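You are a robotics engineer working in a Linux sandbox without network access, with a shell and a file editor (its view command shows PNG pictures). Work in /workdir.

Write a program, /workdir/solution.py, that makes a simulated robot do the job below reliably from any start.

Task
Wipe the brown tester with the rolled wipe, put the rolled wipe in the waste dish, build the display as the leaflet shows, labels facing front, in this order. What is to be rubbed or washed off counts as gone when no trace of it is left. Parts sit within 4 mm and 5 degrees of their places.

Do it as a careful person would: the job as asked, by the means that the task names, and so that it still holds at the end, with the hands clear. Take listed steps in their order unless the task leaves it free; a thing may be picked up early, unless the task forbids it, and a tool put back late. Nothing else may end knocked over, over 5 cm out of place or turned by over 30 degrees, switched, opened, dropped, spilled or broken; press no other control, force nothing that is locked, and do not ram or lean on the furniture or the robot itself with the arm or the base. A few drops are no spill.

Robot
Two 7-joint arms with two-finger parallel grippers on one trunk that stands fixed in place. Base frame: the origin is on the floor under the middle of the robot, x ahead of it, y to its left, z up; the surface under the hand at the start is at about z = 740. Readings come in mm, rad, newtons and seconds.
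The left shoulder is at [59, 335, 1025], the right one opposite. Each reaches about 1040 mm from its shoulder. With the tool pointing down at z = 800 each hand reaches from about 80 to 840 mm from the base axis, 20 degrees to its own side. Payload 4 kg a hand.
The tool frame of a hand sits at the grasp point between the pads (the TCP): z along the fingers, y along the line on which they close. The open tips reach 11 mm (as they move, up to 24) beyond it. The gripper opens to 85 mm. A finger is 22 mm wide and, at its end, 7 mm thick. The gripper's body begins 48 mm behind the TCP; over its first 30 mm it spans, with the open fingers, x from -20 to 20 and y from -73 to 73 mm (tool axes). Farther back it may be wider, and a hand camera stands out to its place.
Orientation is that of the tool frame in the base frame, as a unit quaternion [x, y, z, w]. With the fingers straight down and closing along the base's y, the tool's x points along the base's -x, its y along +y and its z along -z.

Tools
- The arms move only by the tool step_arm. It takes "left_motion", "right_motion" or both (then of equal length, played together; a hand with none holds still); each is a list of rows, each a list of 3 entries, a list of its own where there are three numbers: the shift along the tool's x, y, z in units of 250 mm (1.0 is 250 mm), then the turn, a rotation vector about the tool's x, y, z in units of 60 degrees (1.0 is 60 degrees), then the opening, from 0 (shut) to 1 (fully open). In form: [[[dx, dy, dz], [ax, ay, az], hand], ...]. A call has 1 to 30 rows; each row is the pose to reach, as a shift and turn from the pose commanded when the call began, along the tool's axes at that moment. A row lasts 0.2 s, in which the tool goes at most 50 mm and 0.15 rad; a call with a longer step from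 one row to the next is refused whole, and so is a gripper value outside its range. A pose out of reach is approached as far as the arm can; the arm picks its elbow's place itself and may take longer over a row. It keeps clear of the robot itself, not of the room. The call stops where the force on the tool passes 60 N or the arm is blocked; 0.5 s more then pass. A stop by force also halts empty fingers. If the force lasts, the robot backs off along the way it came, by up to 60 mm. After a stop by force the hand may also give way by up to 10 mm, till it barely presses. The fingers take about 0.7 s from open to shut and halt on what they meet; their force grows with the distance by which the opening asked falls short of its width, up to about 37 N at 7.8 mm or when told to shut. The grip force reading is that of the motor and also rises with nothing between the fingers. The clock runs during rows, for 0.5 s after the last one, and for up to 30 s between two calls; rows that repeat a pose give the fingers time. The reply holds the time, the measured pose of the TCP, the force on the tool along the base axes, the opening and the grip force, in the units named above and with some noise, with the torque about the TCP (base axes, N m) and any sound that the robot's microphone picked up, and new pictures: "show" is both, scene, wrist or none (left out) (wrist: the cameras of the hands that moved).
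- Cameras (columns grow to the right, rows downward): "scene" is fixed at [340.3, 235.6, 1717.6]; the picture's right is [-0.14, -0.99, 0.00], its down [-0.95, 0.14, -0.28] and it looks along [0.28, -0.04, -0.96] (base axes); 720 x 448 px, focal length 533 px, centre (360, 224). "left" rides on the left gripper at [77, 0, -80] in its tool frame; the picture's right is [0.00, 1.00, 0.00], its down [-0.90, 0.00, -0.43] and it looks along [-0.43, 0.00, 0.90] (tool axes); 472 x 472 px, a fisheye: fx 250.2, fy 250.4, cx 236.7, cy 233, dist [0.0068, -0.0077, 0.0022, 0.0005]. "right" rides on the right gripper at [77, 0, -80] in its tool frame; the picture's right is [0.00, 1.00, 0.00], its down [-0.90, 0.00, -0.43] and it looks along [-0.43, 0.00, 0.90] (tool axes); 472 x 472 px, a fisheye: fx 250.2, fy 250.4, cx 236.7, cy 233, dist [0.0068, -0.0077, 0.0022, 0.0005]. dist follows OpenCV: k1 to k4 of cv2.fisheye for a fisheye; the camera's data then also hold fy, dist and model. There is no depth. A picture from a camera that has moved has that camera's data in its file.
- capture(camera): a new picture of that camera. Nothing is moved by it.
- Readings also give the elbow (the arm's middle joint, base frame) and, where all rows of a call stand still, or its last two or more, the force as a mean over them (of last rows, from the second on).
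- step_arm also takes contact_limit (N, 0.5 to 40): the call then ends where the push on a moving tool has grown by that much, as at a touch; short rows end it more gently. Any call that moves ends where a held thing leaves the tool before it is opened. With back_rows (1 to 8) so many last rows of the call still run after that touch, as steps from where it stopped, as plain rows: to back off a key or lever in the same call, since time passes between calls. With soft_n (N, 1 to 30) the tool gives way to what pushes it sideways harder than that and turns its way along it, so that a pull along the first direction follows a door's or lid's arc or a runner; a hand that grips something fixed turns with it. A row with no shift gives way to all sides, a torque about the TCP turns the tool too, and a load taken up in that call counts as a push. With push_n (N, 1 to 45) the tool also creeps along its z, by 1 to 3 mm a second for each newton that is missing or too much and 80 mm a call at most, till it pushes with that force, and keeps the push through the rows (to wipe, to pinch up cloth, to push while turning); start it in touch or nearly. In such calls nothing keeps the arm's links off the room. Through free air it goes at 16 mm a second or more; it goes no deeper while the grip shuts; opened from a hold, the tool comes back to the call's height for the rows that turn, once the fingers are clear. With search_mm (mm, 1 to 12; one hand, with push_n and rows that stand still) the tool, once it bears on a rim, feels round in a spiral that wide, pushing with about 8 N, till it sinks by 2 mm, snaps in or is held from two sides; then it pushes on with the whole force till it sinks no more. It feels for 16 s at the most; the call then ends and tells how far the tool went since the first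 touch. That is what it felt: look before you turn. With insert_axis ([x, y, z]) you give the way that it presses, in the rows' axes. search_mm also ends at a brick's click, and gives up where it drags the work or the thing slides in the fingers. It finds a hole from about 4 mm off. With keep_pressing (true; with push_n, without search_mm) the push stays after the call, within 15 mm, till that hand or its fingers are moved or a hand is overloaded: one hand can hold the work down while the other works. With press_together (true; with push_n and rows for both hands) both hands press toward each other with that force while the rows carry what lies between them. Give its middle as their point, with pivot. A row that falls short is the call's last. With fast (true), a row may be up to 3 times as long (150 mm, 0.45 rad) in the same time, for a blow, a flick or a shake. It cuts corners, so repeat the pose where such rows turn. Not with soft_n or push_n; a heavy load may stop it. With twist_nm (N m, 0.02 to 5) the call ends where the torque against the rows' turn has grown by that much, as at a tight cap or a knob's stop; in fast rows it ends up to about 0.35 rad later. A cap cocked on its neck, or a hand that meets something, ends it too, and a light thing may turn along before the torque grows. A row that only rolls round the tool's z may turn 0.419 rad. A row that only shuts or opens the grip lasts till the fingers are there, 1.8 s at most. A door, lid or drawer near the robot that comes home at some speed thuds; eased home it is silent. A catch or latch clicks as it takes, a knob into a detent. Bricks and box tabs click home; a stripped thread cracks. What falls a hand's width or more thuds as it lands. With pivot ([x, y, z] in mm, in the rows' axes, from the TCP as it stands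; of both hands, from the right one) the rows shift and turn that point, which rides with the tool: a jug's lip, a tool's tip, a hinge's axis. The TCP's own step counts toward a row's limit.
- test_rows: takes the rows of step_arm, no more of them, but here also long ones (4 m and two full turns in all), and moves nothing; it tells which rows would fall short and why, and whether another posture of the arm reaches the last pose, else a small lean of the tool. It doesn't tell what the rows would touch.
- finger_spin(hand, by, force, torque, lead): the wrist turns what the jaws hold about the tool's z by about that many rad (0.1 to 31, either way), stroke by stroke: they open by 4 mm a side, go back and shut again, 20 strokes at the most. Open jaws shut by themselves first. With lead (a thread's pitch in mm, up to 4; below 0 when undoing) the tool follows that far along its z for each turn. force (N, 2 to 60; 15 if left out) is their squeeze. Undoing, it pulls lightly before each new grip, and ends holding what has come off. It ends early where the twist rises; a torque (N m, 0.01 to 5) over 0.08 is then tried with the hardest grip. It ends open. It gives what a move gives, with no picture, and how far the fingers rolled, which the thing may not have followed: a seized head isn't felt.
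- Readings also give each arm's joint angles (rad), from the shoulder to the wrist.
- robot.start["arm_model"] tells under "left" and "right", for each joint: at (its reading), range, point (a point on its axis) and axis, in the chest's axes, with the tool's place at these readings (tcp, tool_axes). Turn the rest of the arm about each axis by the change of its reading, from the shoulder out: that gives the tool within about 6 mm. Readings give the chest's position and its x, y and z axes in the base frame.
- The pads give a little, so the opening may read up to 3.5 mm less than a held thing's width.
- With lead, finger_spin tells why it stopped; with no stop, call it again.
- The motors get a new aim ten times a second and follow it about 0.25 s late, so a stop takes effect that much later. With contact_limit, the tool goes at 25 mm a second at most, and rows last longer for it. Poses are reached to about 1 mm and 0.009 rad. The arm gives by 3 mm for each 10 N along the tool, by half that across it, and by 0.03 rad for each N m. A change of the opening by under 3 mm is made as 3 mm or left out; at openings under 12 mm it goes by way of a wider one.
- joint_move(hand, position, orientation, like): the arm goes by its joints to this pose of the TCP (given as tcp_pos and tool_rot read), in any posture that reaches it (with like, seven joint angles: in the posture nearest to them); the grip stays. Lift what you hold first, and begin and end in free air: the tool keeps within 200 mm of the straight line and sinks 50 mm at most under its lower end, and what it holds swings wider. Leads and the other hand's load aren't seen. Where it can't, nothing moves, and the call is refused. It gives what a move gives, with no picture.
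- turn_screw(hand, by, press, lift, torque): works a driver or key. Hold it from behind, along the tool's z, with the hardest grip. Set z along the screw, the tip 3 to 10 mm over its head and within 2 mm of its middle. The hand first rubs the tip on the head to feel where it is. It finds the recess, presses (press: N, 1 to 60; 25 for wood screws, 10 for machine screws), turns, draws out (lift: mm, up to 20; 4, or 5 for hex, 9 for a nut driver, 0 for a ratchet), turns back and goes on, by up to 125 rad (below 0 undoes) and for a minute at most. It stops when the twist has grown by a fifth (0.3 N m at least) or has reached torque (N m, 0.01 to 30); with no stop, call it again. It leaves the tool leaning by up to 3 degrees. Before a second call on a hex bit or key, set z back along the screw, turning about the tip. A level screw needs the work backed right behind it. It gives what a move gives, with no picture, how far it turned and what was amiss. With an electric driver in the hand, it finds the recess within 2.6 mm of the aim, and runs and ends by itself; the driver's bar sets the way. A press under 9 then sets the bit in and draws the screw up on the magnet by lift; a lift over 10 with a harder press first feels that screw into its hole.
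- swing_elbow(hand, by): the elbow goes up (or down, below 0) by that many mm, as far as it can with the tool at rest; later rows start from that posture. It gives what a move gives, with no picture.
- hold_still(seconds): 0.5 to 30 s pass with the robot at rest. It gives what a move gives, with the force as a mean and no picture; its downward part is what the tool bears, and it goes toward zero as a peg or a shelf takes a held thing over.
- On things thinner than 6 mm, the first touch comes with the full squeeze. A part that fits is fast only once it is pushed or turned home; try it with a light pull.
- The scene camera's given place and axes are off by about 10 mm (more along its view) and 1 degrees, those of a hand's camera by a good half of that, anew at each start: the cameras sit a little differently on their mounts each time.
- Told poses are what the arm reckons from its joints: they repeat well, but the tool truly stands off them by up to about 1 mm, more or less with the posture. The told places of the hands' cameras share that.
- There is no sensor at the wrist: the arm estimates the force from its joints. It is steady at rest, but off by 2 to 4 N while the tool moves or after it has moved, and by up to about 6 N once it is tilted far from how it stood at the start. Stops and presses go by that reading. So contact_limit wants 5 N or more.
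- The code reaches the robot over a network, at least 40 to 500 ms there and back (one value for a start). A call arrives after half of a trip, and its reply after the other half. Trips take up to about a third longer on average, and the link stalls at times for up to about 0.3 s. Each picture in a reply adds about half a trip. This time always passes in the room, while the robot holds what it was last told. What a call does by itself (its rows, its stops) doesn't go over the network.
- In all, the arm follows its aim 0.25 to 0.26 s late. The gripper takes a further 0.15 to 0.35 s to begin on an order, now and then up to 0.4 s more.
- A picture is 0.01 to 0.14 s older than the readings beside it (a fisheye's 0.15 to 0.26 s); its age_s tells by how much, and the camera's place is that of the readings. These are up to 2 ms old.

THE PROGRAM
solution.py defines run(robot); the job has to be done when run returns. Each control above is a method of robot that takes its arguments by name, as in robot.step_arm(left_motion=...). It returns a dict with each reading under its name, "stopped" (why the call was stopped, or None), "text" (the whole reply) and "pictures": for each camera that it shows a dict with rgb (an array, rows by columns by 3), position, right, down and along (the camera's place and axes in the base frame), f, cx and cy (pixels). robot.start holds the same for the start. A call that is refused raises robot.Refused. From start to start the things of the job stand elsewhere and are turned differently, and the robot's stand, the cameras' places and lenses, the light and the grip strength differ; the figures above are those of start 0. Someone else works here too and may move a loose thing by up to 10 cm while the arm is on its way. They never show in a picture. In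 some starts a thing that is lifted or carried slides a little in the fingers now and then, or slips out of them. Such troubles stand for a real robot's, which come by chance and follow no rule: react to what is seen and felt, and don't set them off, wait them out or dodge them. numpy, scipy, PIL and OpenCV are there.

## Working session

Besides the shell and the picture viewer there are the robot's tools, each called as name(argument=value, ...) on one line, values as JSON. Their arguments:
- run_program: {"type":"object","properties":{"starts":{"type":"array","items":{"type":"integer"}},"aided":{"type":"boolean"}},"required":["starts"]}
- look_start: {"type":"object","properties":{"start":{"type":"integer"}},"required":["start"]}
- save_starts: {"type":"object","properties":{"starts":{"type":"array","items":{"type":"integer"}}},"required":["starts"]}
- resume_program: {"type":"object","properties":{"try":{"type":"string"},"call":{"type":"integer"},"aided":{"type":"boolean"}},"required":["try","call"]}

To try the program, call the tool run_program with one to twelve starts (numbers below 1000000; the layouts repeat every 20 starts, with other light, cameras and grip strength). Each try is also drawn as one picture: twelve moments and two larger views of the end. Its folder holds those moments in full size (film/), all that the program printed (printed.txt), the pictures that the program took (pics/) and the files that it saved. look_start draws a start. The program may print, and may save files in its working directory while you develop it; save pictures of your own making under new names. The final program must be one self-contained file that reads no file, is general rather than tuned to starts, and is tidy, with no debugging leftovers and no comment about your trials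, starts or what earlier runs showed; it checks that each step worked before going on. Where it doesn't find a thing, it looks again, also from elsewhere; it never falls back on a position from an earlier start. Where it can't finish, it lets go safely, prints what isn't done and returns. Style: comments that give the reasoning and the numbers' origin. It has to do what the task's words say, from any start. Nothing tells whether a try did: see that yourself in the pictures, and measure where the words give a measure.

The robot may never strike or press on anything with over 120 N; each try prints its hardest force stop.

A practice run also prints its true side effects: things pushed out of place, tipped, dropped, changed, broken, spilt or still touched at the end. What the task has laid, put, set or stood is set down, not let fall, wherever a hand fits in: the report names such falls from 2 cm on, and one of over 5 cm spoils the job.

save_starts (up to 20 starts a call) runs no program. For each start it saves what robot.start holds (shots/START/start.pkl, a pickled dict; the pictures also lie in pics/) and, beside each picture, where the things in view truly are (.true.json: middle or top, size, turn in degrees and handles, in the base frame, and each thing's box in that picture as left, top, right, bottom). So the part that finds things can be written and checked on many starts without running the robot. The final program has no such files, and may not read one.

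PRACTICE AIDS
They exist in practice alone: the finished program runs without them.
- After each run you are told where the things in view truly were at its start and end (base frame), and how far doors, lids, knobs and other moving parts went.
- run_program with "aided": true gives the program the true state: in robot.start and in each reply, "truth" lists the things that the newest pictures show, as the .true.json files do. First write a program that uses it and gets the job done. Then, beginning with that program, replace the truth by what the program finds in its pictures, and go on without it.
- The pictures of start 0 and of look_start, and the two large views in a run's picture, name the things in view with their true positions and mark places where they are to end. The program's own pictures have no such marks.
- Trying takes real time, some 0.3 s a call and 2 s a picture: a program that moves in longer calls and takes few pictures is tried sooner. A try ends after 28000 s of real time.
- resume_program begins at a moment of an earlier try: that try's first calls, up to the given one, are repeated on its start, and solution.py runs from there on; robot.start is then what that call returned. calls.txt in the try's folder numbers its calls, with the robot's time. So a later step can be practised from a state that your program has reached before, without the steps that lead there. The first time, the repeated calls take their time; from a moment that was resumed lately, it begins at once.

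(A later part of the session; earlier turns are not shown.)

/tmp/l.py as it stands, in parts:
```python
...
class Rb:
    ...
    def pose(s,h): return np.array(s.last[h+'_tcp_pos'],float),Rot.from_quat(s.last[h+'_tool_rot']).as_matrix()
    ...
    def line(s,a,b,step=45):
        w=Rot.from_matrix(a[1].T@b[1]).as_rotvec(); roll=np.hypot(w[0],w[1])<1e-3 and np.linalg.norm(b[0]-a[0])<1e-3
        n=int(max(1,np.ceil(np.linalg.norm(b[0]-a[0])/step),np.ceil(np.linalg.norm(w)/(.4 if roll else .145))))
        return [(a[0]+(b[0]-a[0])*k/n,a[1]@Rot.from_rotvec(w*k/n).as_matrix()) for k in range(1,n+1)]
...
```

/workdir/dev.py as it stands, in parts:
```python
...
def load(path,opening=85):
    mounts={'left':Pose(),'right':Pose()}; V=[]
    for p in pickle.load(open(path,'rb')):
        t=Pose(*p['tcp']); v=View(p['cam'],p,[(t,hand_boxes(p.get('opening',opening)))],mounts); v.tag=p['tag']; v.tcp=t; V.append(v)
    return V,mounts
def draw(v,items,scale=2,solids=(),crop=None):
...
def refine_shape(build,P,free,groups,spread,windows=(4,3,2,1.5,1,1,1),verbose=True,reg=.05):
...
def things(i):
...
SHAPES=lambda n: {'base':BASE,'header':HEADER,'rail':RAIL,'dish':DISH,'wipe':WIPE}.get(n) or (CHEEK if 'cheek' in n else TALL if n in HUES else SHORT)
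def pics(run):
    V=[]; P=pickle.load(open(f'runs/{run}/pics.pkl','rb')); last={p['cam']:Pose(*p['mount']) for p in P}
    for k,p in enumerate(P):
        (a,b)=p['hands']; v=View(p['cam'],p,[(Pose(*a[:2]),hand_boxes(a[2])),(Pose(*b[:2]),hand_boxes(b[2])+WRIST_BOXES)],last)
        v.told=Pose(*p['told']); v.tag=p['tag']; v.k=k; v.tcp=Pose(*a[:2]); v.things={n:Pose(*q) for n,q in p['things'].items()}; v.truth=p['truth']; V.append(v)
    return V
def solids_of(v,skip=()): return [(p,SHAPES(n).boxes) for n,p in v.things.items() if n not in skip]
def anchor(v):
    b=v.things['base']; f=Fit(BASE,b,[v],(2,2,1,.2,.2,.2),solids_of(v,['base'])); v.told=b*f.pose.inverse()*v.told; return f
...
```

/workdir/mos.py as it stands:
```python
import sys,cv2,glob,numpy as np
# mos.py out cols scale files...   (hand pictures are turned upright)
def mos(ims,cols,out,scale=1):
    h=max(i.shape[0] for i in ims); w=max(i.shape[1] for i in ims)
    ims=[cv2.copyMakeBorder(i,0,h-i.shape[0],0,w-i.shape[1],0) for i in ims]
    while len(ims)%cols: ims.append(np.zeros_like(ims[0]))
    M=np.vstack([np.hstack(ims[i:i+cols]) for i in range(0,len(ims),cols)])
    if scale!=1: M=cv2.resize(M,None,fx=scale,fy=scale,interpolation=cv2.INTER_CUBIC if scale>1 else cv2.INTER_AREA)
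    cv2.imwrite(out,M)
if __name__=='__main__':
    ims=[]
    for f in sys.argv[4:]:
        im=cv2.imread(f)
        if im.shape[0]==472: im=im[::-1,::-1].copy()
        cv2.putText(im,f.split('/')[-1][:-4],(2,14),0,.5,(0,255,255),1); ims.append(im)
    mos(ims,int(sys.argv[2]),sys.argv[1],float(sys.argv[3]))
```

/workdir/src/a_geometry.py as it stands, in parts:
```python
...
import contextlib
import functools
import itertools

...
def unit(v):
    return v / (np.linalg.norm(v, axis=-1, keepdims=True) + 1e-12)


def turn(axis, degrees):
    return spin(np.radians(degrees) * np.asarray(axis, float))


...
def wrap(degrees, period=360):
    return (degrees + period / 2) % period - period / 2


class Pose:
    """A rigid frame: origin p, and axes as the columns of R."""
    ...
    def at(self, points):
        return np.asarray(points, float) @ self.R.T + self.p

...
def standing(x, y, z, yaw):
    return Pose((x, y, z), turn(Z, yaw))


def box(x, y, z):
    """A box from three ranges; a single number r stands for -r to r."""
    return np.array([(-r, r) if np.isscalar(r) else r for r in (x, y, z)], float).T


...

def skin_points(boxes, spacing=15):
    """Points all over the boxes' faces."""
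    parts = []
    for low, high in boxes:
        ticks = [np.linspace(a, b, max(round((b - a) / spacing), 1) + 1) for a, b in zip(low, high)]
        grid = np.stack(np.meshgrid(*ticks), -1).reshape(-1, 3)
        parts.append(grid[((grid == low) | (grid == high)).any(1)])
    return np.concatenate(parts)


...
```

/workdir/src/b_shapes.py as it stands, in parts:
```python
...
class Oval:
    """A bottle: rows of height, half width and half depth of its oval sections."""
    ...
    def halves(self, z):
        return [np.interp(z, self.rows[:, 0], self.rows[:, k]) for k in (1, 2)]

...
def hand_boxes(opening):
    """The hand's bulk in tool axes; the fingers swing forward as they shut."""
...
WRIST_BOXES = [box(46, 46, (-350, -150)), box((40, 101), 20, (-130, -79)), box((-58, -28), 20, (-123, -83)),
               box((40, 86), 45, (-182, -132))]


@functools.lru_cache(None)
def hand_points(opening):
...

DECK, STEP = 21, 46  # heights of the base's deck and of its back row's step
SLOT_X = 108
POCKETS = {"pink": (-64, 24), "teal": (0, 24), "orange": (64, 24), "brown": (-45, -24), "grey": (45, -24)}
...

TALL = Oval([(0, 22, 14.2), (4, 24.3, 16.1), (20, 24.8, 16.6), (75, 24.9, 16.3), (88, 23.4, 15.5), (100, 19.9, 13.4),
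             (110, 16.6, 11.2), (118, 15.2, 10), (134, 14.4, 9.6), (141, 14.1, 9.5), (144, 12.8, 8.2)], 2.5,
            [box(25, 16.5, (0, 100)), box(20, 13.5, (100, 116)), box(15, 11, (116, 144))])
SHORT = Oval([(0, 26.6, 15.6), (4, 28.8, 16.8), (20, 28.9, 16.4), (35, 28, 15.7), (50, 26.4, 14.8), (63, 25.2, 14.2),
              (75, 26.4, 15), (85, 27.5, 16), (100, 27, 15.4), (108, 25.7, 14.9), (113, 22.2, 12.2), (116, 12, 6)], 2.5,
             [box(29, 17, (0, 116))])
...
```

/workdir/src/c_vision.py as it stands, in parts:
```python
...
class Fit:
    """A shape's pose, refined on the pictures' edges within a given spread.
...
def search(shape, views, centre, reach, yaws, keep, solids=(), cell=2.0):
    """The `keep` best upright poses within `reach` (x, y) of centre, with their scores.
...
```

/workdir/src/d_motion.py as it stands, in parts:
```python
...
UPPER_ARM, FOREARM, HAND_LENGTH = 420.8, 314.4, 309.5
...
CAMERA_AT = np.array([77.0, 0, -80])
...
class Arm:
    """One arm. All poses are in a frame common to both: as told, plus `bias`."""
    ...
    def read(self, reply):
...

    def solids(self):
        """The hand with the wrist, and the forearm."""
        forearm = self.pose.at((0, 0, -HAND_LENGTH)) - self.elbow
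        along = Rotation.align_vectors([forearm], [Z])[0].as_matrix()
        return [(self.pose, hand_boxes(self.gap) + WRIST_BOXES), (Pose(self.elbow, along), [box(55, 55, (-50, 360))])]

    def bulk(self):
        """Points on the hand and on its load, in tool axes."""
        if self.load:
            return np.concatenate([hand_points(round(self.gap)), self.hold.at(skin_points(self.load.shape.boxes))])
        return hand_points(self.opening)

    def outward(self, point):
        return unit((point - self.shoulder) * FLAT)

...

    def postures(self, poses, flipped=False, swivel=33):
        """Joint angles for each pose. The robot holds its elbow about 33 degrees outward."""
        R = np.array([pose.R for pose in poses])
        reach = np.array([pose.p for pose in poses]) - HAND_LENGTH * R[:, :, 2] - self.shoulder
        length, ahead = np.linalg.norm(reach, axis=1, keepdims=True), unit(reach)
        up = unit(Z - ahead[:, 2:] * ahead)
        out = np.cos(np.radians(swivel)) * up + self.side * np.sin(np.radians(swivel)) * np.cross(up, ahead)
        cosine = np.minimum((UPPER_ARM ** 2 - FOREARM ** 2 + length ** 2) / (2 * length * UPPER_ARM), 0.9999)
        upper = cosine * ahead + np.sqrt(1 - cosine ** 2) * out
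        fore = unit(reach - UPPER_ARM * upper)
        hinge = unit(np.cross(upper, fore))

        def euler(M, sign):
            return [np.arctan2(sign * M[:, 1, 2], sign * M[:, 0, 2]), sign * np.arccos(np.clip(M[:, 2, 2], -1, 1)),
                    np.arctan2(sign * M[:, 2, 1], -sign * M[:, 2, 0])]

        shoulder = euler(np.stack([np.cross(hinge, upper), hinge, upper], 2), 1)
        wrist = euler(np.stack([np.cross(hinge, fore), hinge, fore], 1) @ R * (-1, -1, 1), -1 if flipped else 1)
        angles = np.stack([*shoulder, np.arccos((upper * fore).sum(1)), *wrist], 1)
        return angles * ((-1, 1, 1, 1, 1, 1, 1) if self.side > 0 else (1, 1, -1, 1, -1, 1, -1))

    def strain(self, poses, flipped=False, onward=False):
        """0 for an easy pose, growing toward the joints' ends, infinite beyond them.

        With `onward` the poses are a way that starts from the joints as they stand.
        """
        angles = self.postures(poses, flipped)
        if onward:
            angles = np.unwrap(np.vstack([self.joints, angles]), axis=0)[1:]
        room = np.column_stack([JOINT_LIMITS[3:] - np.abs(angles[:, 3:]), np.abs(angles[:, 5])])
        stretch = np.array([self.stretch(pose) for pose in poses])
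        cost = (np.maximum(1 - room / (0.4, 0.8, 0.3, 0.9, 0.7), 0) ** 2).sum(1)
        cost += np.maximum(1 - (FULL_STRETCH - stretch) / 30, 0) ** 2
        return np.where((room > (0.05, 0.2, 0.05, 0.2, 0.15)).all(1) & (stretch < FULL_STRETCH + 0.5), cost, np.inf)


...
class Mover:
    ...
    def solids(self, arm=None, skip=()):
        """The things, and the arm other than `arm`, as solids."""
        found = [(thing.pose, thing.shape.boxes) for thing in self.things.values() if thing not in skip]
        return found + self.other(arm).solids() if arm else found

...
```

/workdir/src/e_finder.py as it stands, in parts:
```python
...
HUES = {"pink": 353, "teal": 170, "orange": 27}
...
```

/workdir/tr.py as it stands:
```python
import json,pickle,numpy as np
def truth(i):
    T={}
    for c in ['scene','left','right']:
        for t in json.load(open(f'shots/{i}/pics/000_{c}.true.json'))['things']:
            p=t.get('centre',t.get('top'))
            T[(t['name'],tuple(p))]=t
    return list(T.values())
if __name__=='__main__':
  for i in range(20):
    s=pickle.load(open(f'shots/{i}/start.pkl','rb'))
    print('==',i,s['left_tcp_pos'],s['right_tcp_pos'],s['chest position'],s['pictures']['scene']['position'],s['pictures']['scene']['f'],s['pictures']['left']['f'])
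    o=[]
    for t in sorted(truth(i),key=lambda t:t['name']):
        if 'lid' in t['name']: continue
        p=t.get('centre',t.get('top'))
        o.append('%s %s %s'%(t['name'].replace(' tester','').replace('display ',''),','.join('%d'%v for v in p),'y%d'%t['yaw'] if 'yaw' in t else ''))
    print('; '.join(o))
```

View /workdir/v/a.png

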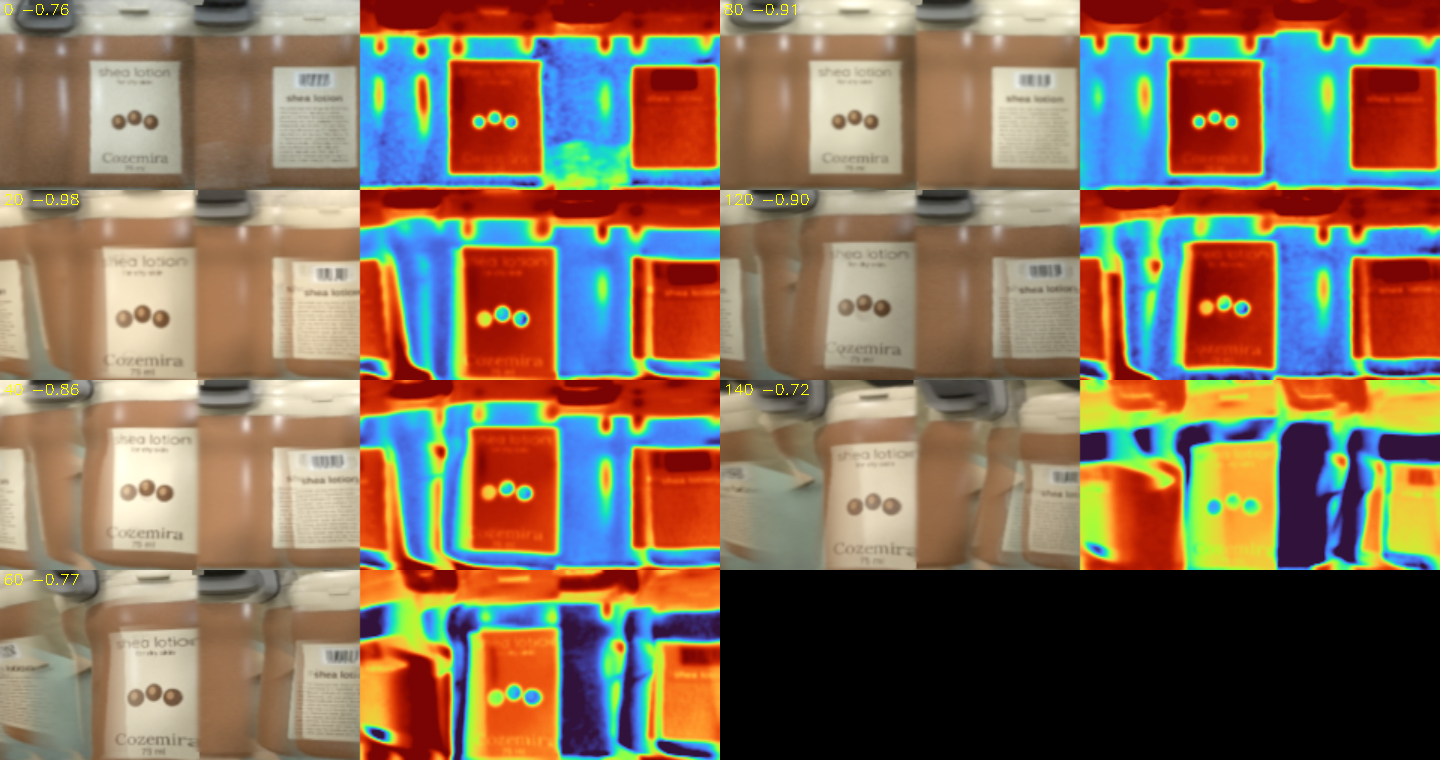

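```bash
cd /workdir
cat > t25.py <<'E'
from dev import *
# events: side view + top view with truth yaw
E=[]
for s in (3,4,9,11,13,18):
    V=pics(f'020_start{s}')
    for k,v in enumerate(V[:-2]):
        if 'refit_from_two_sides/look' not in v.tag: continue
        w=V[k+1]
        for n in POCKETS:
            p=v.things[n]; t=[t for t in w.truth+v.truth if t['name']==n+' tester']
            if t and np.linalg.norm((p.p-w.tcp.p)[:2])<40 and p.p[0]>580 and p.p[2]>752:
                anchor(v); anchor(w); E.append((s,n,'inspect' in v.tag,v,w,standing(*V[k+2].things[n].p,t[0]['yaw'])))
print(len(E))
def test(tall,short,show=False):
    o={}
    for s,n,ins,v,w,g in E:
        if not ins: continue
        f=Fit(tall if n in HUES else short,g,[v,w],(3,3,3,3,3,3),solids_of(v,[n]))
        e=wrap(f.pose.yaw-g.yaw)*(1 if v.hand=='left' else -1); o.setdefault(n,[]).append((e,f.support))
    return ' '.join('%s %.1f±%.1f s%.2f'%(n,*(np.mean(x,0)[0],np.std(x,0)[0],np.mean(x,0)[1])) for n,x in o.items())
def var(sh,pw,da,db): return Oval(sh.rows+(0,da,db),pw,sh.boxes)
if __name__=='__main__':
  for pw,da,db in ((2.5,0,0),(2.2,0,0),(2.0,0,0),(2.8,0,0),(2.5,-.5,-.5),(2.5,.5,.5),(2.2,0,.5),(2.2,.5,0)):
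    print(pw,da,db,test(var(TALL,pw,da,db),var(SHORT,pw,da,db)))
  ims=[]
  for s,n,ins,v,w,g in [e for e in E if e[2]][:5]:
    sh=SHAPES(n); f=Fit(sh,g,[v,w],(3,3,3,.1,.1,.1),solids_of(v,[n])); ims.append([draw(x,[(sh,f.pose)],3,solids_of(v,[n]),crop=220)[:,70:370] for x in(v,w)])
  cv2.imwrite('v/a.png',np.hstack([np.vstack(x) for x in ims]))
E
python3 t25.py
```

```text
55
2.5 0 0 pink -2.1±1.1 s0.76 teal -2.4±0.8 s0.78 orange -3.8±1.0 s0.77 brown -2.9±0.3 s0.63
2.2 0 0 pink -5.1±1.7 s0.74 teal -4.4±0.4 s0.75 orange -5.3±1.2 s0.74 brown -5.8±0.8 s0.60
2.0 0 0 pink -7.5±2.4 s0.72 teal -6.0±0.6 s0.72 orange -6.1±1.7 s0.71 brown -7.5±1.0 s0.58
2.8 0 0 pink 0.5±0.6 s0.76 teal -0.1±0.7 s0.78 orange -1.6±0.7 s0.78 brown -0.6±0.4 s0.65
2.5 -0.5 -0.5 pink -4.7±1.6 s0.71 teal -4.6±0.9 s0.71 orange -5.5±1.0 s0.70 brown -4.9±0.6 s0.61
2.5 0.5 0.5 pink 1.2±1.0 s0.75 teal 0.4±0.5 s0.78 orange -0.7±0.6 s0.78 brown -0.8±0.5 s0.66
2.2 0 0.5 pink -4.4±1.6 s0.75 teal -4.3±0.4 s0.76 orange -4.9±1.1 s0.75 brown -5.0±1.0 s0.62
2.2 0.5 0 pink -3.0±1.8 s0.75 teal -2.8±0.7 s0.77 orange -4.1±1.2 s0.77 brown -4.6±0.5 s0.62
```

View /workdir/v/a.png

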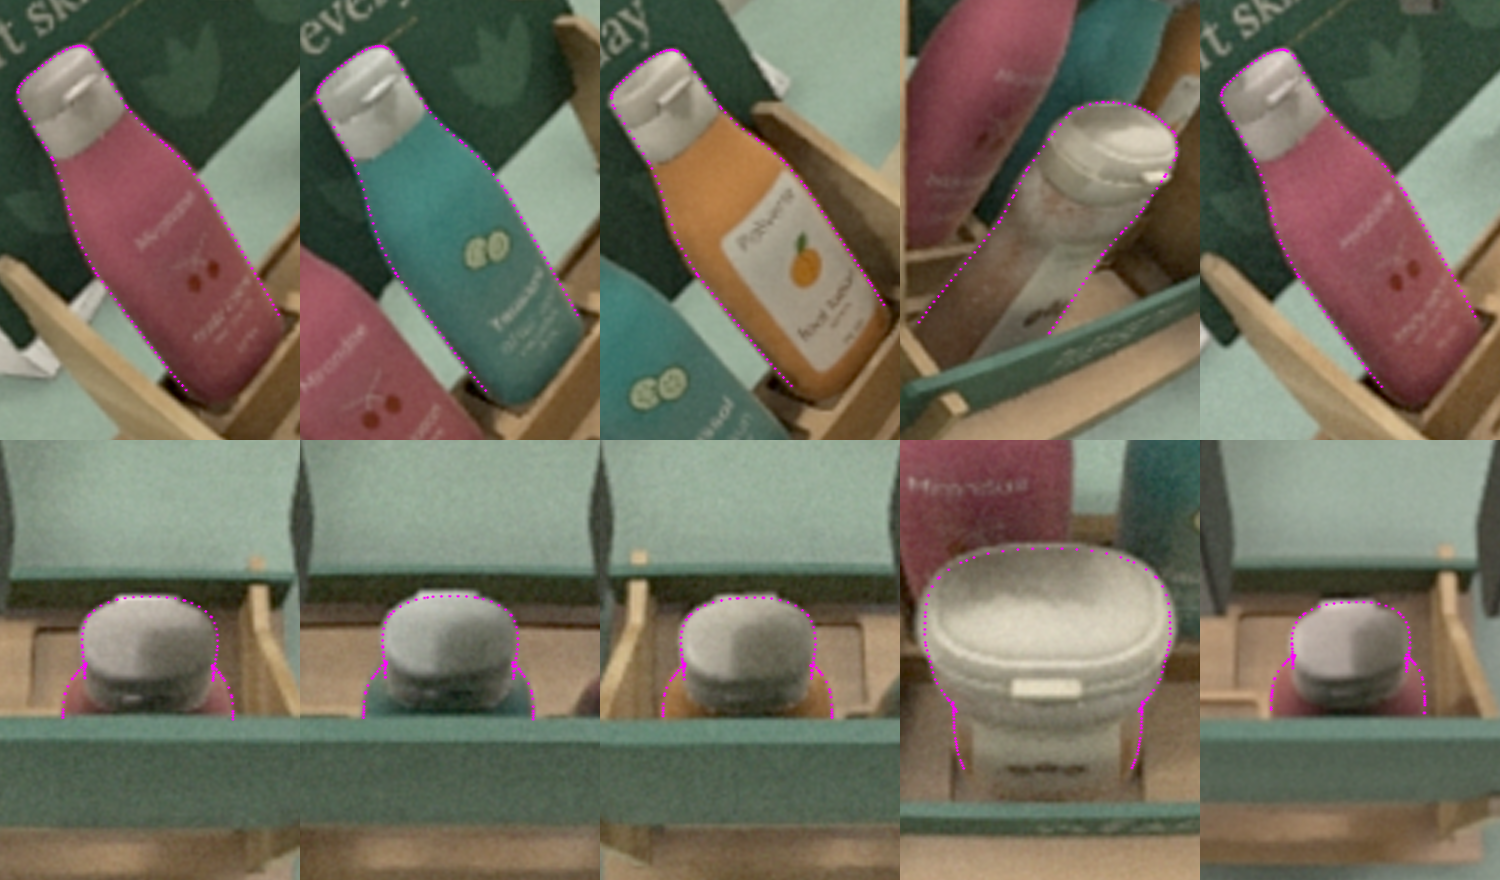

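```bash
cd /workdir; cat > t26.py <<'E'
from t25 import *
G={'T':[],'S':[]}
for s,n,ins,v,w,g in E:
    if ins: G['T' if n in HUES else 'S'].append([g,[v,w],solids_of(v,[n])])
for s in (3,4,9,11,13,18):
    V=pics(f'020_start{s}')
    for n in POCKETS:
        vs=[v for v in V if ('settle_label' in v.tag or 'pick' in v.tag) and v.things[n].p[2]<750 and v.things[n].p[0]>560 and np.linalg.norm((v.things[n].p-v.tcp.p)[:2])<150 and v.hand=='right' and any(t['name']==n+' tester' for t in v.truth)]
        if vs:
            t=[t for t in vs[-1].truth if t['name']==n+' tester'][0]
            G['T' if n in HUES else 'S'].append([standing(*vs[-1].things[n].p,t['yaw']),vs[-3:],solids_of(vs[-1],[n])])
print({k:len(g) for k,g in G.items()})
for key,sh in (('T',TALL),('S',SHORT)):
    P={'pw':2.8}
    for i,r in enumerate(sh.rows): P[f'a{i}']=r[1]; P[f'b{i}']=r[2]
    build=lambda P: Oval([(r[0],P[f'a{i}'],P[f'b{i}']) for i,r in enumerate(sh.rows)],P['pw'],sh.boxes)
    free=[k for k in P if k not in('a0','b0')]
    P=refine_shape(build,P,free,G[key],(3,3,1.5,.5,.5,.3),windows=(2,1.5,1,1),reg=3)
    print([(int(r[0]),round(P[f'a{i}'],1),round(P[f'b{i}'],1)) for i,r in enumerate(sh.rows)],round(P['pw'],2)); globals()[key+'N']=build(P)
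print(test(TN,SN))
E
time python3 t26.py
```

```text
55
{'T': 39, 'S': 17}
2 support 0.695 step 0.33
1.5 support 0.701 step 0.09
1 support 0.701 step 0.14
1 support 0.701 step 0.10
{'pw': 2.72, 'a1': np.float64(24.07), 'b1': np.float64(15.84), 'a2': np.float64(24.88), 'b2': np.float64(16.33), 'a3': np.float64(24.98), 'b3': np.float64(15.96), 'a4': np.float64(23.46), 'b4': np.float64(15.82), 'a5': np.float64(20.26), 'b5': np.float64(13.56), 'a6': np.float64(16.9), 'b6': np.float64(11.68), 'a7': np.float64(15.41), 'b7': np.float64(9.82), 'a8': np.float64(14.39), 'b8': np.float64(9.59), 'a9': np.float64(14.13), 'b9': np.float64(9.9), 'a10': np.float64(12.55), 'b10': np.float64(8.51)}
sd [0.02 0.13 0.12 0.06 0.12 0.04 0.15 0.03 0.1  0.05 0.09 0.05 0.29 0.04 0.23 0.05 0.27 0.03 0.04 0.1  0.07]
[(0, np.float64(22.0), np.float64(14.2)), (4, np.float64(24.1), np.float64(15.8)), (20, np.float64(24.9), np.float64(16.3)), (75, np.float64(25.0), np.float64(16.0)), (88, np.float64(23.5), np.float64(15.8)), (100, np.float64(20.3), np.float64(13.6)), (110, np.float64(16.9), np.float64(11.7)), (118, np.float64(15.4), np.float64(9.8)), (134, np.float64(14.4), np.float64(9.6)), (141, np.float64(14.1), np.float64(9.9)), (144, np.float64(12.5), np.float64(8.5))] 2.72
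2 support 0.607 step 0.51
1.5 support 0.630 step 0.39
1 support 0.634 step 0.26
1 support 0.636 step 0.19
{'pw': 2.58, 'a1': np.float64(28.49), 'b1': np.float64(16.55), 'a2': np.float64(28.76), 'b2': np.float64(16.94), 'a3': np.float64(27.71), 'b3': np.float64(16.42), 'a4': np.float64(26.44), 'b4': np.float64(15.28), 'a5': np.float64(25.01), 'b5': np.float64(15.13), 'a6': np.float64(26.15), 'b6': np.float64(15.53), 'a7': np.float64(27.01), 'b7': np.float64(16.48), 'a8': np.float64(27.37), 'b8': np.float64(15.42), 'a9': np.float64(25.88), 'b9': np.float64(15.14), 'a10': np.float64(21.44), 'b10': np.float64(13.01), 'a11': np.float64(11.6), 'b11': np.float64(6.7)}
sd [0.02 0.11 0.07 0.08 0.26 0.07 0.17 0.07 0.22 0.07 0.12 0.1  0.14 0.09 0.1  0.07 0.14 0.07 0.12 0.24 0.13 0.54 0.47]
[(0, np.float64(26.6), np.float64(15.6)), (4, np.float64(28.5), np.float64(16.6)), (20, np.float64(28.8), np.float64(16.9)), (35, np.float64(27.7), np.float64(16.4)), (50, np.float64(26.4), np.float64(15.3)), (63, np.float64(25.0), np.float64(15.1)), (75, np.float64(26.2), np.float64(15.5)), (85, np.float64(27.0), np.float64(16.5)), (100, np.float64(27.4), np.float64(15.4)), (108, np.float64(25.9), np.float64(15.1)), (113, np.float64(21.4), np.float64(13.0)), (116, np.float64(11.6), np.float64(6.7))] 2.58
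pink 0.4±0.9 s0.76 teal -0.1±0.5 s0.79 orange -1.7±0.6 s0.79 brown -1.0±0.8 s0.66
real	0m17.206s
user	0m16.476s
sys	0m0.903s
```

```bash
cd /workdir; cp -r src src_020; grep -c joint_move runs/020_start*/log.txt | tr '\n' ' '; python3 - <<'E'
import re
def sub(f,a,b,cnt=1):
    s=open(f).read(); assert a in s,(f,a[:50]); open(f,'w').write(s.replace(a,b,cnt))
def cut(f,a,b,new):
    s=open(f).read(); i=s.index(a); j=s.index(b,i) if b else len(s); open(f,'w').write(s[:i]+new+s[j:])
cut('src/a_geometry.py','def skin_points',None,'''def blocks(solids):
    """The solids' boxes as arrays of middles, of axes (as rows) and of half sizes."""
    found = [(pose.at((low + high) / 2), pose.R.T, (high - low) / 2) for pose, boxes in solids for low, high in boxes]
    return map(np.array, zip(*found))


def clearance(poses, body, solids, enough=40):
    """For each pose, how near the body (solids that ride on the pose) comes to the other solids.

    Two boxes are at least as far apart as their shadows on any line. The lines
    tried are those of the separating axis theorem, so no thin plate is missed.
    """
    (middles, axes, halves), (centres, other_axes, other_halves) = blocks(body), blocks(solids)
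    turns = np.array([pose.R.T for pose in poses])
    middles, axes = np.array([pose.p for pose in poses])[:, None] + middles @ turns, axes @ turns[:, None]
    arms, other_arms = axes * halves[..., None], other_axes * other_halves[..., None]
    extent = np.abs(arms).sum(-2)[:, :, None] + np.abs(other_arms).sum(-2)
    n, a, b = (np.abs(middles[:, :, None] - centres) < extent + enough).all(-1).nonzero()
    u, v = axes[n, a], other_axes[b]
    lines = np.concatenate([u, v, unit(np.cross(u[:, :, None], v[:, None])).reshape(-1, 9, 3)], 1)
    vectors = np.concatenate([(middles[n, a] - centres[b])[:, None], arms[n, a], other_arms[b]], 1)
    shadows = np.abs(lines @ vectors.transpose(0, 2, 1))
    gaps = np.full(len(poses), float(enough))
    np.minimum.at(gaps, n, (shadows[..., 0] - shadows[..., 1:].sum(-1)).max(1))
    return gaps
''')
sub('src/a_geometry.py','import functools\n','')
cut('src/b_shapes.py','@functools.lru_cache','DECK, STEP','')
sub('src/b_shapes.py','''(-182, -132))]


DECK''','''(-182, -132))]
FOREARM_BOXES = [box(55, 55, (-50, 360))]  # from the elbow on

DECK''')
cut('src/b_shapes.py','TALL = Oval','CHEEK =','''TALL = Oval([(0, 22, 14.2), (4, 24.1, 15.8), (20, 24.9, 16.3), (75, 25, 16), (88, 23.5, 15.8), (100, 20.3, 13.6),
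             (110, 16.9, 11.7), (118, 15.4, 9.8), (134, 14.4, 9.6), (141, 14.1, 9.8), (144, 12.5, 8.5)], 2.75,
            [box(25, 16.5, (0, 100)), box(20, 13.5, (100, 116)), box(15, 11, (116, 144))])
SHORT = Oval([(0, 26.6, 15.6), (4, 28.5, 16.6), (20, 28.8, 16.9), (35, 27.7, 16.4), (50, 26.4, 15.3), (63, 25, 15.1),
              (75, 26.2, 15.5), (85, 27, 16.3), (100, 27.4, 15.4), (108, 25.9, 15.1), (113, 21.4, 13), (116, 11.6, 6.7)],
             2.65, [box(29, 17, (0, 116))])
''')
cut('src/d_motion.py','    def solids(self):\n        """The hand with','    def outward','''    def solids(self):
        """The hand with the wrist, and the forearm."""
        forearm = self.pose.at((0, 0, -HAND_LENGTH)) - self.elbow
        along = Rotation.align_vectors([forearm], [Z])[0].as_matrix()
        return [(self.pose, hand_boxes(self.gap) + WRIST_BOXES), (Pose(self.elbow, along), FOREARM_BOXES)]

    def body(self):
        """The hand and its load, as solids in tool axes."""
        if self.load:
            return [(Pose(), hand_boxes(self.gap) + WRIST_BOXES), (self.hold, self.load.shape.boxes)]
        return [(Pose(), hand_boxes(self.opening) + WRIST_BOXES)]

''')
cut('src/d_motion.py','    def postures','    def strain','''    def links(self, poses, swivel=33):
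        """The axes of upper arm and forearm for each pose. The robot holds its elbow about 33 degrees outward."""
        reach = np.array([pose.at((0, 0, -HAND_LENGTH)) for pose in poses]) - self.shoulder
        length, ahead = np.linalg.norm(reach, axis=1, keepdims=True), unit(reach)
        up = unit(Z - ahead[:, 2:] * ahead)
        out = np.cos(np.radians(swivel)) * up + self.side * np.sin(np.radians(swivel)) * np.cross(up, ahead)
        cosine = np.minimum((UPPER_ARM ** 2 - FOREARM ** 2 + length ** 2) / (2 * length * UPPER_ARM), 0.9999)
        upper = cosine * ahead + np.sqrt(1 - cosine ** 2) * out
        fore = unit(reach - UPPER_ARM * upper)
        hinge = unit(np.cross(upper, fore))
        return [np.stack([np.cross(hinge, link), hinge, link], 2) for link in (upper, fore)]

    def forearms(self, poses):
        return [Pose(self.shoulder + UPPER_ARM * upper[:, 2], fore) for upper, fore in zip(*self.links(poses))]

    def postures(self, poses):
        """Joint angles for each pose: shoulder and wrist are both z-y-z Euler joints."""
        def euler(M):
            return [np.arctan2(M[:, 1, 2], M[:, 0, 2]), np.arccos(np.clip(M[:, 2, 2], -1, 1)),
                    np.arctan2(M[:, 2, 1], -M[:, 2, 0])]

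        upper, fore = self.links(poses)
        elbow = np.arccos((upper[:, :, 2] * fore[:, :, 2]).sum(1))
        wrist = fore.transpose(0, 2, 1) @ np.array([pose.R for pose in poses]) * (-1, -1, 1)
        angles = np.stack([*euler(upper), elbow, *euler(wrist)], 1)
        return angles * ((-1, 1, 1, 1, 1, 1, 1) if self.side > 0 else (1, 1, -1, 1, -1, 1, -1))

''')
sub('src/d_motion.py','def strain(self, poses, flipped=False, onward=False)','def strain(self, poses, onward=False)')
sub('src/d_motion.py','self.postures(poses, flipped)','self.postures(poses)')
E
cat > t27.py <<'E'
from dev import *
import re
st=pickle.load(open('shots/0/start.pkl','rb')); L,R=Arm('left',st),Arm('right',st)
def fk(arm,q):
    q=np.array(q)*((-1,1,1,1,1,1,1) if arm.side>0 else (1,1,-1,1,-1,1,-1))
    U=Rotation.from_euler('ZYZ',q[:3]).as_matrix(); F=U@turn(Y,np.degrees(q[3])); T=F@Rotation.from_euler('ZYZ',q[4:]).as_matrix()*(-1,-1,1)
    e=arm.shoulder+UPPER_ARM*U[:,2]; return e,Pose(e+FOREARM*F[:,2]+HAND_LENGTH*T[:,2],T)
def put(arm,q,p,gap):
    e,t=fk(arm,q); arm.pose=Pose(p,t.R); arm.elbow=e; arm.gap=arm.opening=gap; return np.linalg.norm(t.p-p)
rx=re.compile(r'([LR])\d+ \[([^\]]*)\] o([\d.]+) F\[[^\]]*\] q\[([^\]]*)\]')
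for s in (5,3,4,9,11,13,16,18):
    o=[]
    for l in open(f'runs/020_start{s}/log.txt'):
        m=rx.search(l)
        if not m: continue
        a=L if m[1]=='L' else R; put(a,np.array(m[4].split(),float),np.array(m[2].split(),float),float(m[3]))
        b=R if a is L else L
        if 'look' in l:
            h=clearance([a.pose],a.body(),b.solids(),150)[0]; f=clearance(a.forearms([a.pose]),[(Pose(),FOREARM_BOXES)],b.solids(),150)[0]
            if min(h,f)<70 or 'meet' in l: o.append('%d/%d%s'%(h,f,'!' if 'meet' in l else ''))
    print(s,' '.join(o))
E
python3 t27.py
```

```text
runs/020_start11/log.txt:2 runs/020_start13/log.txt:3 runs/020_start16/log.txt:2 runs/020_start18/log.txt:1 runs/020_start3/log.txt:2 runs/020_start4/log.txt:1 runs/020_start5/log.txt:1 runs/020_start9/log.txt:2 5 35/150 27/142 68/150 34/150 42/150 65/150!
3 22/150 29/85 29/150 31/135 60/98 58/133 60/150 68/150 36/112 48/83 35/119 47/121 23/150 21/150 47/150 44/150 35/150 33/129 34/135
4 30/150 28/150 35/150 28/131 64/103 60/105 69/150 34/114 46/85 42/148 38/113 33/150 32/150 39/150 32/100 46/138 24/113 42/136 29/150 27/150 17/107 28/150
9 36/150 31/150 34/150 26/150 15/32 43/56 53/150 36/150 53/150 64/142 33/95 38/93 24/87 43/148 25/110 37/150 29/150 24/150
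11 23/145 33/123 38/150 25/112 58/88 54/104 57/150 68/150 33/64 31/91 40/133 45/128 31/117 41/101 42/150 42/150
13 33/150 50/150 32/150 32/150 25/113 30/60 49/88 63/150 64/150 39/150 46/150 68/150 25/150 48/150 47/150 33/150 54/150 63/150 59/150 28/111 21/70 67/150 28/150 39/150
16 33/150 42/106 32/150 26/115 22/36 53/72 61/150 62/150 69/150
18 23/126 29/88 31/150 24/130 62/93 61/129 65/150 31/99 47/90 34/128 42/87 32/150 31/150 51/150 30/103 46/138
```

```bash
cd /workdir; cat >> t27.py <<'E'
put(L,[-0.1,0.8,-0.6,1.5,0.5,1.,1.],np.array([573.8,219.2,849.2]),4); put(R,[1.1,1.1,-0.7,1.2,1.8,1.6,1.9],np.array([423.2,269.3,939.9]),85)
for a in (L,R): print(a.elbow,a.pose.at((0,0,-HAND_LENGTH)),a.pose.p,a.pose.at(CAMERA_AT),a.pose.R[:,2])
import itertools
def skel(a): return {'up':np.linspace(a.shoulder,a.elbow,20),'fore':np.linspace(a.elbow,a.pose.at((0,0,-HAND_LENGTH)),20),'hand':a.pose.at(np.linspace((0,0,-HAND_LENGTH),(0,0,0),20))}
def dist(): return {(i,j):int(np.linalg.norm(x[:,None]-y,axis=2).min()) for i,x in skel(L).items() for j,y in skel(R).items()}
print(dist())
mins={}
for s in (3,4,9,11,13,16,18):
    for l in open(f'runs/020_start{s}/log.txt'):
        m=rx.search(l)
        if not m: continue
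        a=L if m[1]=='L' else R; put(a,np.array(m[4].split(),float),np.array(m[2].split(),float),float(m[3]))
        if 'look' in l:
            for k,d in dist().items(): mins[k]=min(mins.get(k,999),d)
print(mins)
E
python3 t27.py | tail -4; grep -h -B1 joint_move runs/020_start1[13]/log.txt | cut -c1-200; grep "#122" runs/020_start5/log.txt | head -1
```

```text
[ 360.36  365.54 1317.87] [ 574.5   219.53 1158.7 ] [573.8 219.2 849.2] [569.23 142.43 929.29] [-0. -0. -1.]
[ 230.11   -1.18 1215.57] [ 138.62  266.31 1061.54] [423.2 269.3 939.9] [331.03 208.9  926.32] [ 0.92  0.01 -0.39]
{('up', 'up'): 354, ('up', 'fore'): 80, ('up', 'hand'): 80, ('fore', 'up'): 378, ('fore', 'fore'): 331, ('fore', 'hand'): 270, ('hand', 'up'): 412, ('hand', 'fore'): 397, ('hand', 'hand'): 159}
{('up', 'up'): 318, ('up', 'fore'): 106, ('up', 'hand'): 96, ('fore', 'up'): 231, ('fore', 'fore'): 186, ('fore', 'hand'): 135, ('hand', 'up'): 230, ('hand', 'fore'): 166, ('hand', 'hand'): 95}
   8.5 #2   park/travel   L15 [ 450.   520.2 1010.1] o85.3 F[-0.6  0.1  0.2] q[-0.   0.4  0.6  1.6 -0.2  1.3 -0.8] 
  13.3 #3   sweep/park joint_move  L0 [ 449.9  520.3 1010.3] o85.3 F[ 0.2  1.1 -0.6] q[-1.1  0.5 -1.   1.6  0.5  1.3 -1.5] 
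--
  62.3 #23   park/travel   R27 [ 449.4 -520.8 1009.8] o85.3 F[ 0.2 -0.7 -1.6] q[-0.3  0.3  0.2  1.6 -0.1  1.2 -1. ] 
  66.1 #24   sweep/park joint_move  R0 [ 450.4 -520.5 1010. ] o85.3 F[-1.8 -0.8 -1.5] q[-1.1  0.5 -1.   1.5  0.5  1.3 -1.5] 
--
   8.7 #2   park/travel   L15 [ 450.2  520.5 1010.2] o85.1 F[-1.9 -2.7 -0.5] q[-0.1  0.3  0.5  1.6 -0.2  1.2 -0.9] 
  13.3 #3   sweep/park joint_move  L0 [ 450.   520.4 1010.5] o85.1 F[-0.3 -2.6 -1. ] q[-1.1  0.5 -1.   1.5  0.5  1.3 -1.5] 
--
  65.6 #24   park/travel   R1 [ 450.  -519.8 1010.1] o85.1 F[-1.1  1.  -0.3] q[-0.1  0.4  0.6  1.6 -0.2  1.3 -0.8] 
  70.5 #25   sweep/park joint_move  R0 [ 449.5 -520.  1010.4] o85.1 F[-1.4  0.2 -1.2] q[-1.1  0.5 -1.   1.5  0.5  1.3 -1.5] 
--
 574.7 #244   park/travel   L25 [ 446.8  521.1 1006. ] o44.8 F[-1.1 -2.   0.8] q[-2.9 -1.2 -1.1  1.6  2.  -2.  -3.1] 
 587.5 #245   settle_label/park joint_move  L0 [ 449.6  519.6 1010.2] o44.8 F[-1.3 -2.4  1.1] q[-1.1  0.5 -1.   1.6  0.5  1.3 -1.5] 
 309.4 #122   look/travel   R27 [423.2 269.3 939.9] o85.1 F[-1.3  1.4  2.4] q[ 1.1  1.1 -0.7  1.2  1.8  1.6  1.9] right hand out of reach, approached as far as the arm can: row 25 (row 25: the arm would meet the other arm; short by 17.0 mm and 0.122 rad)
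```

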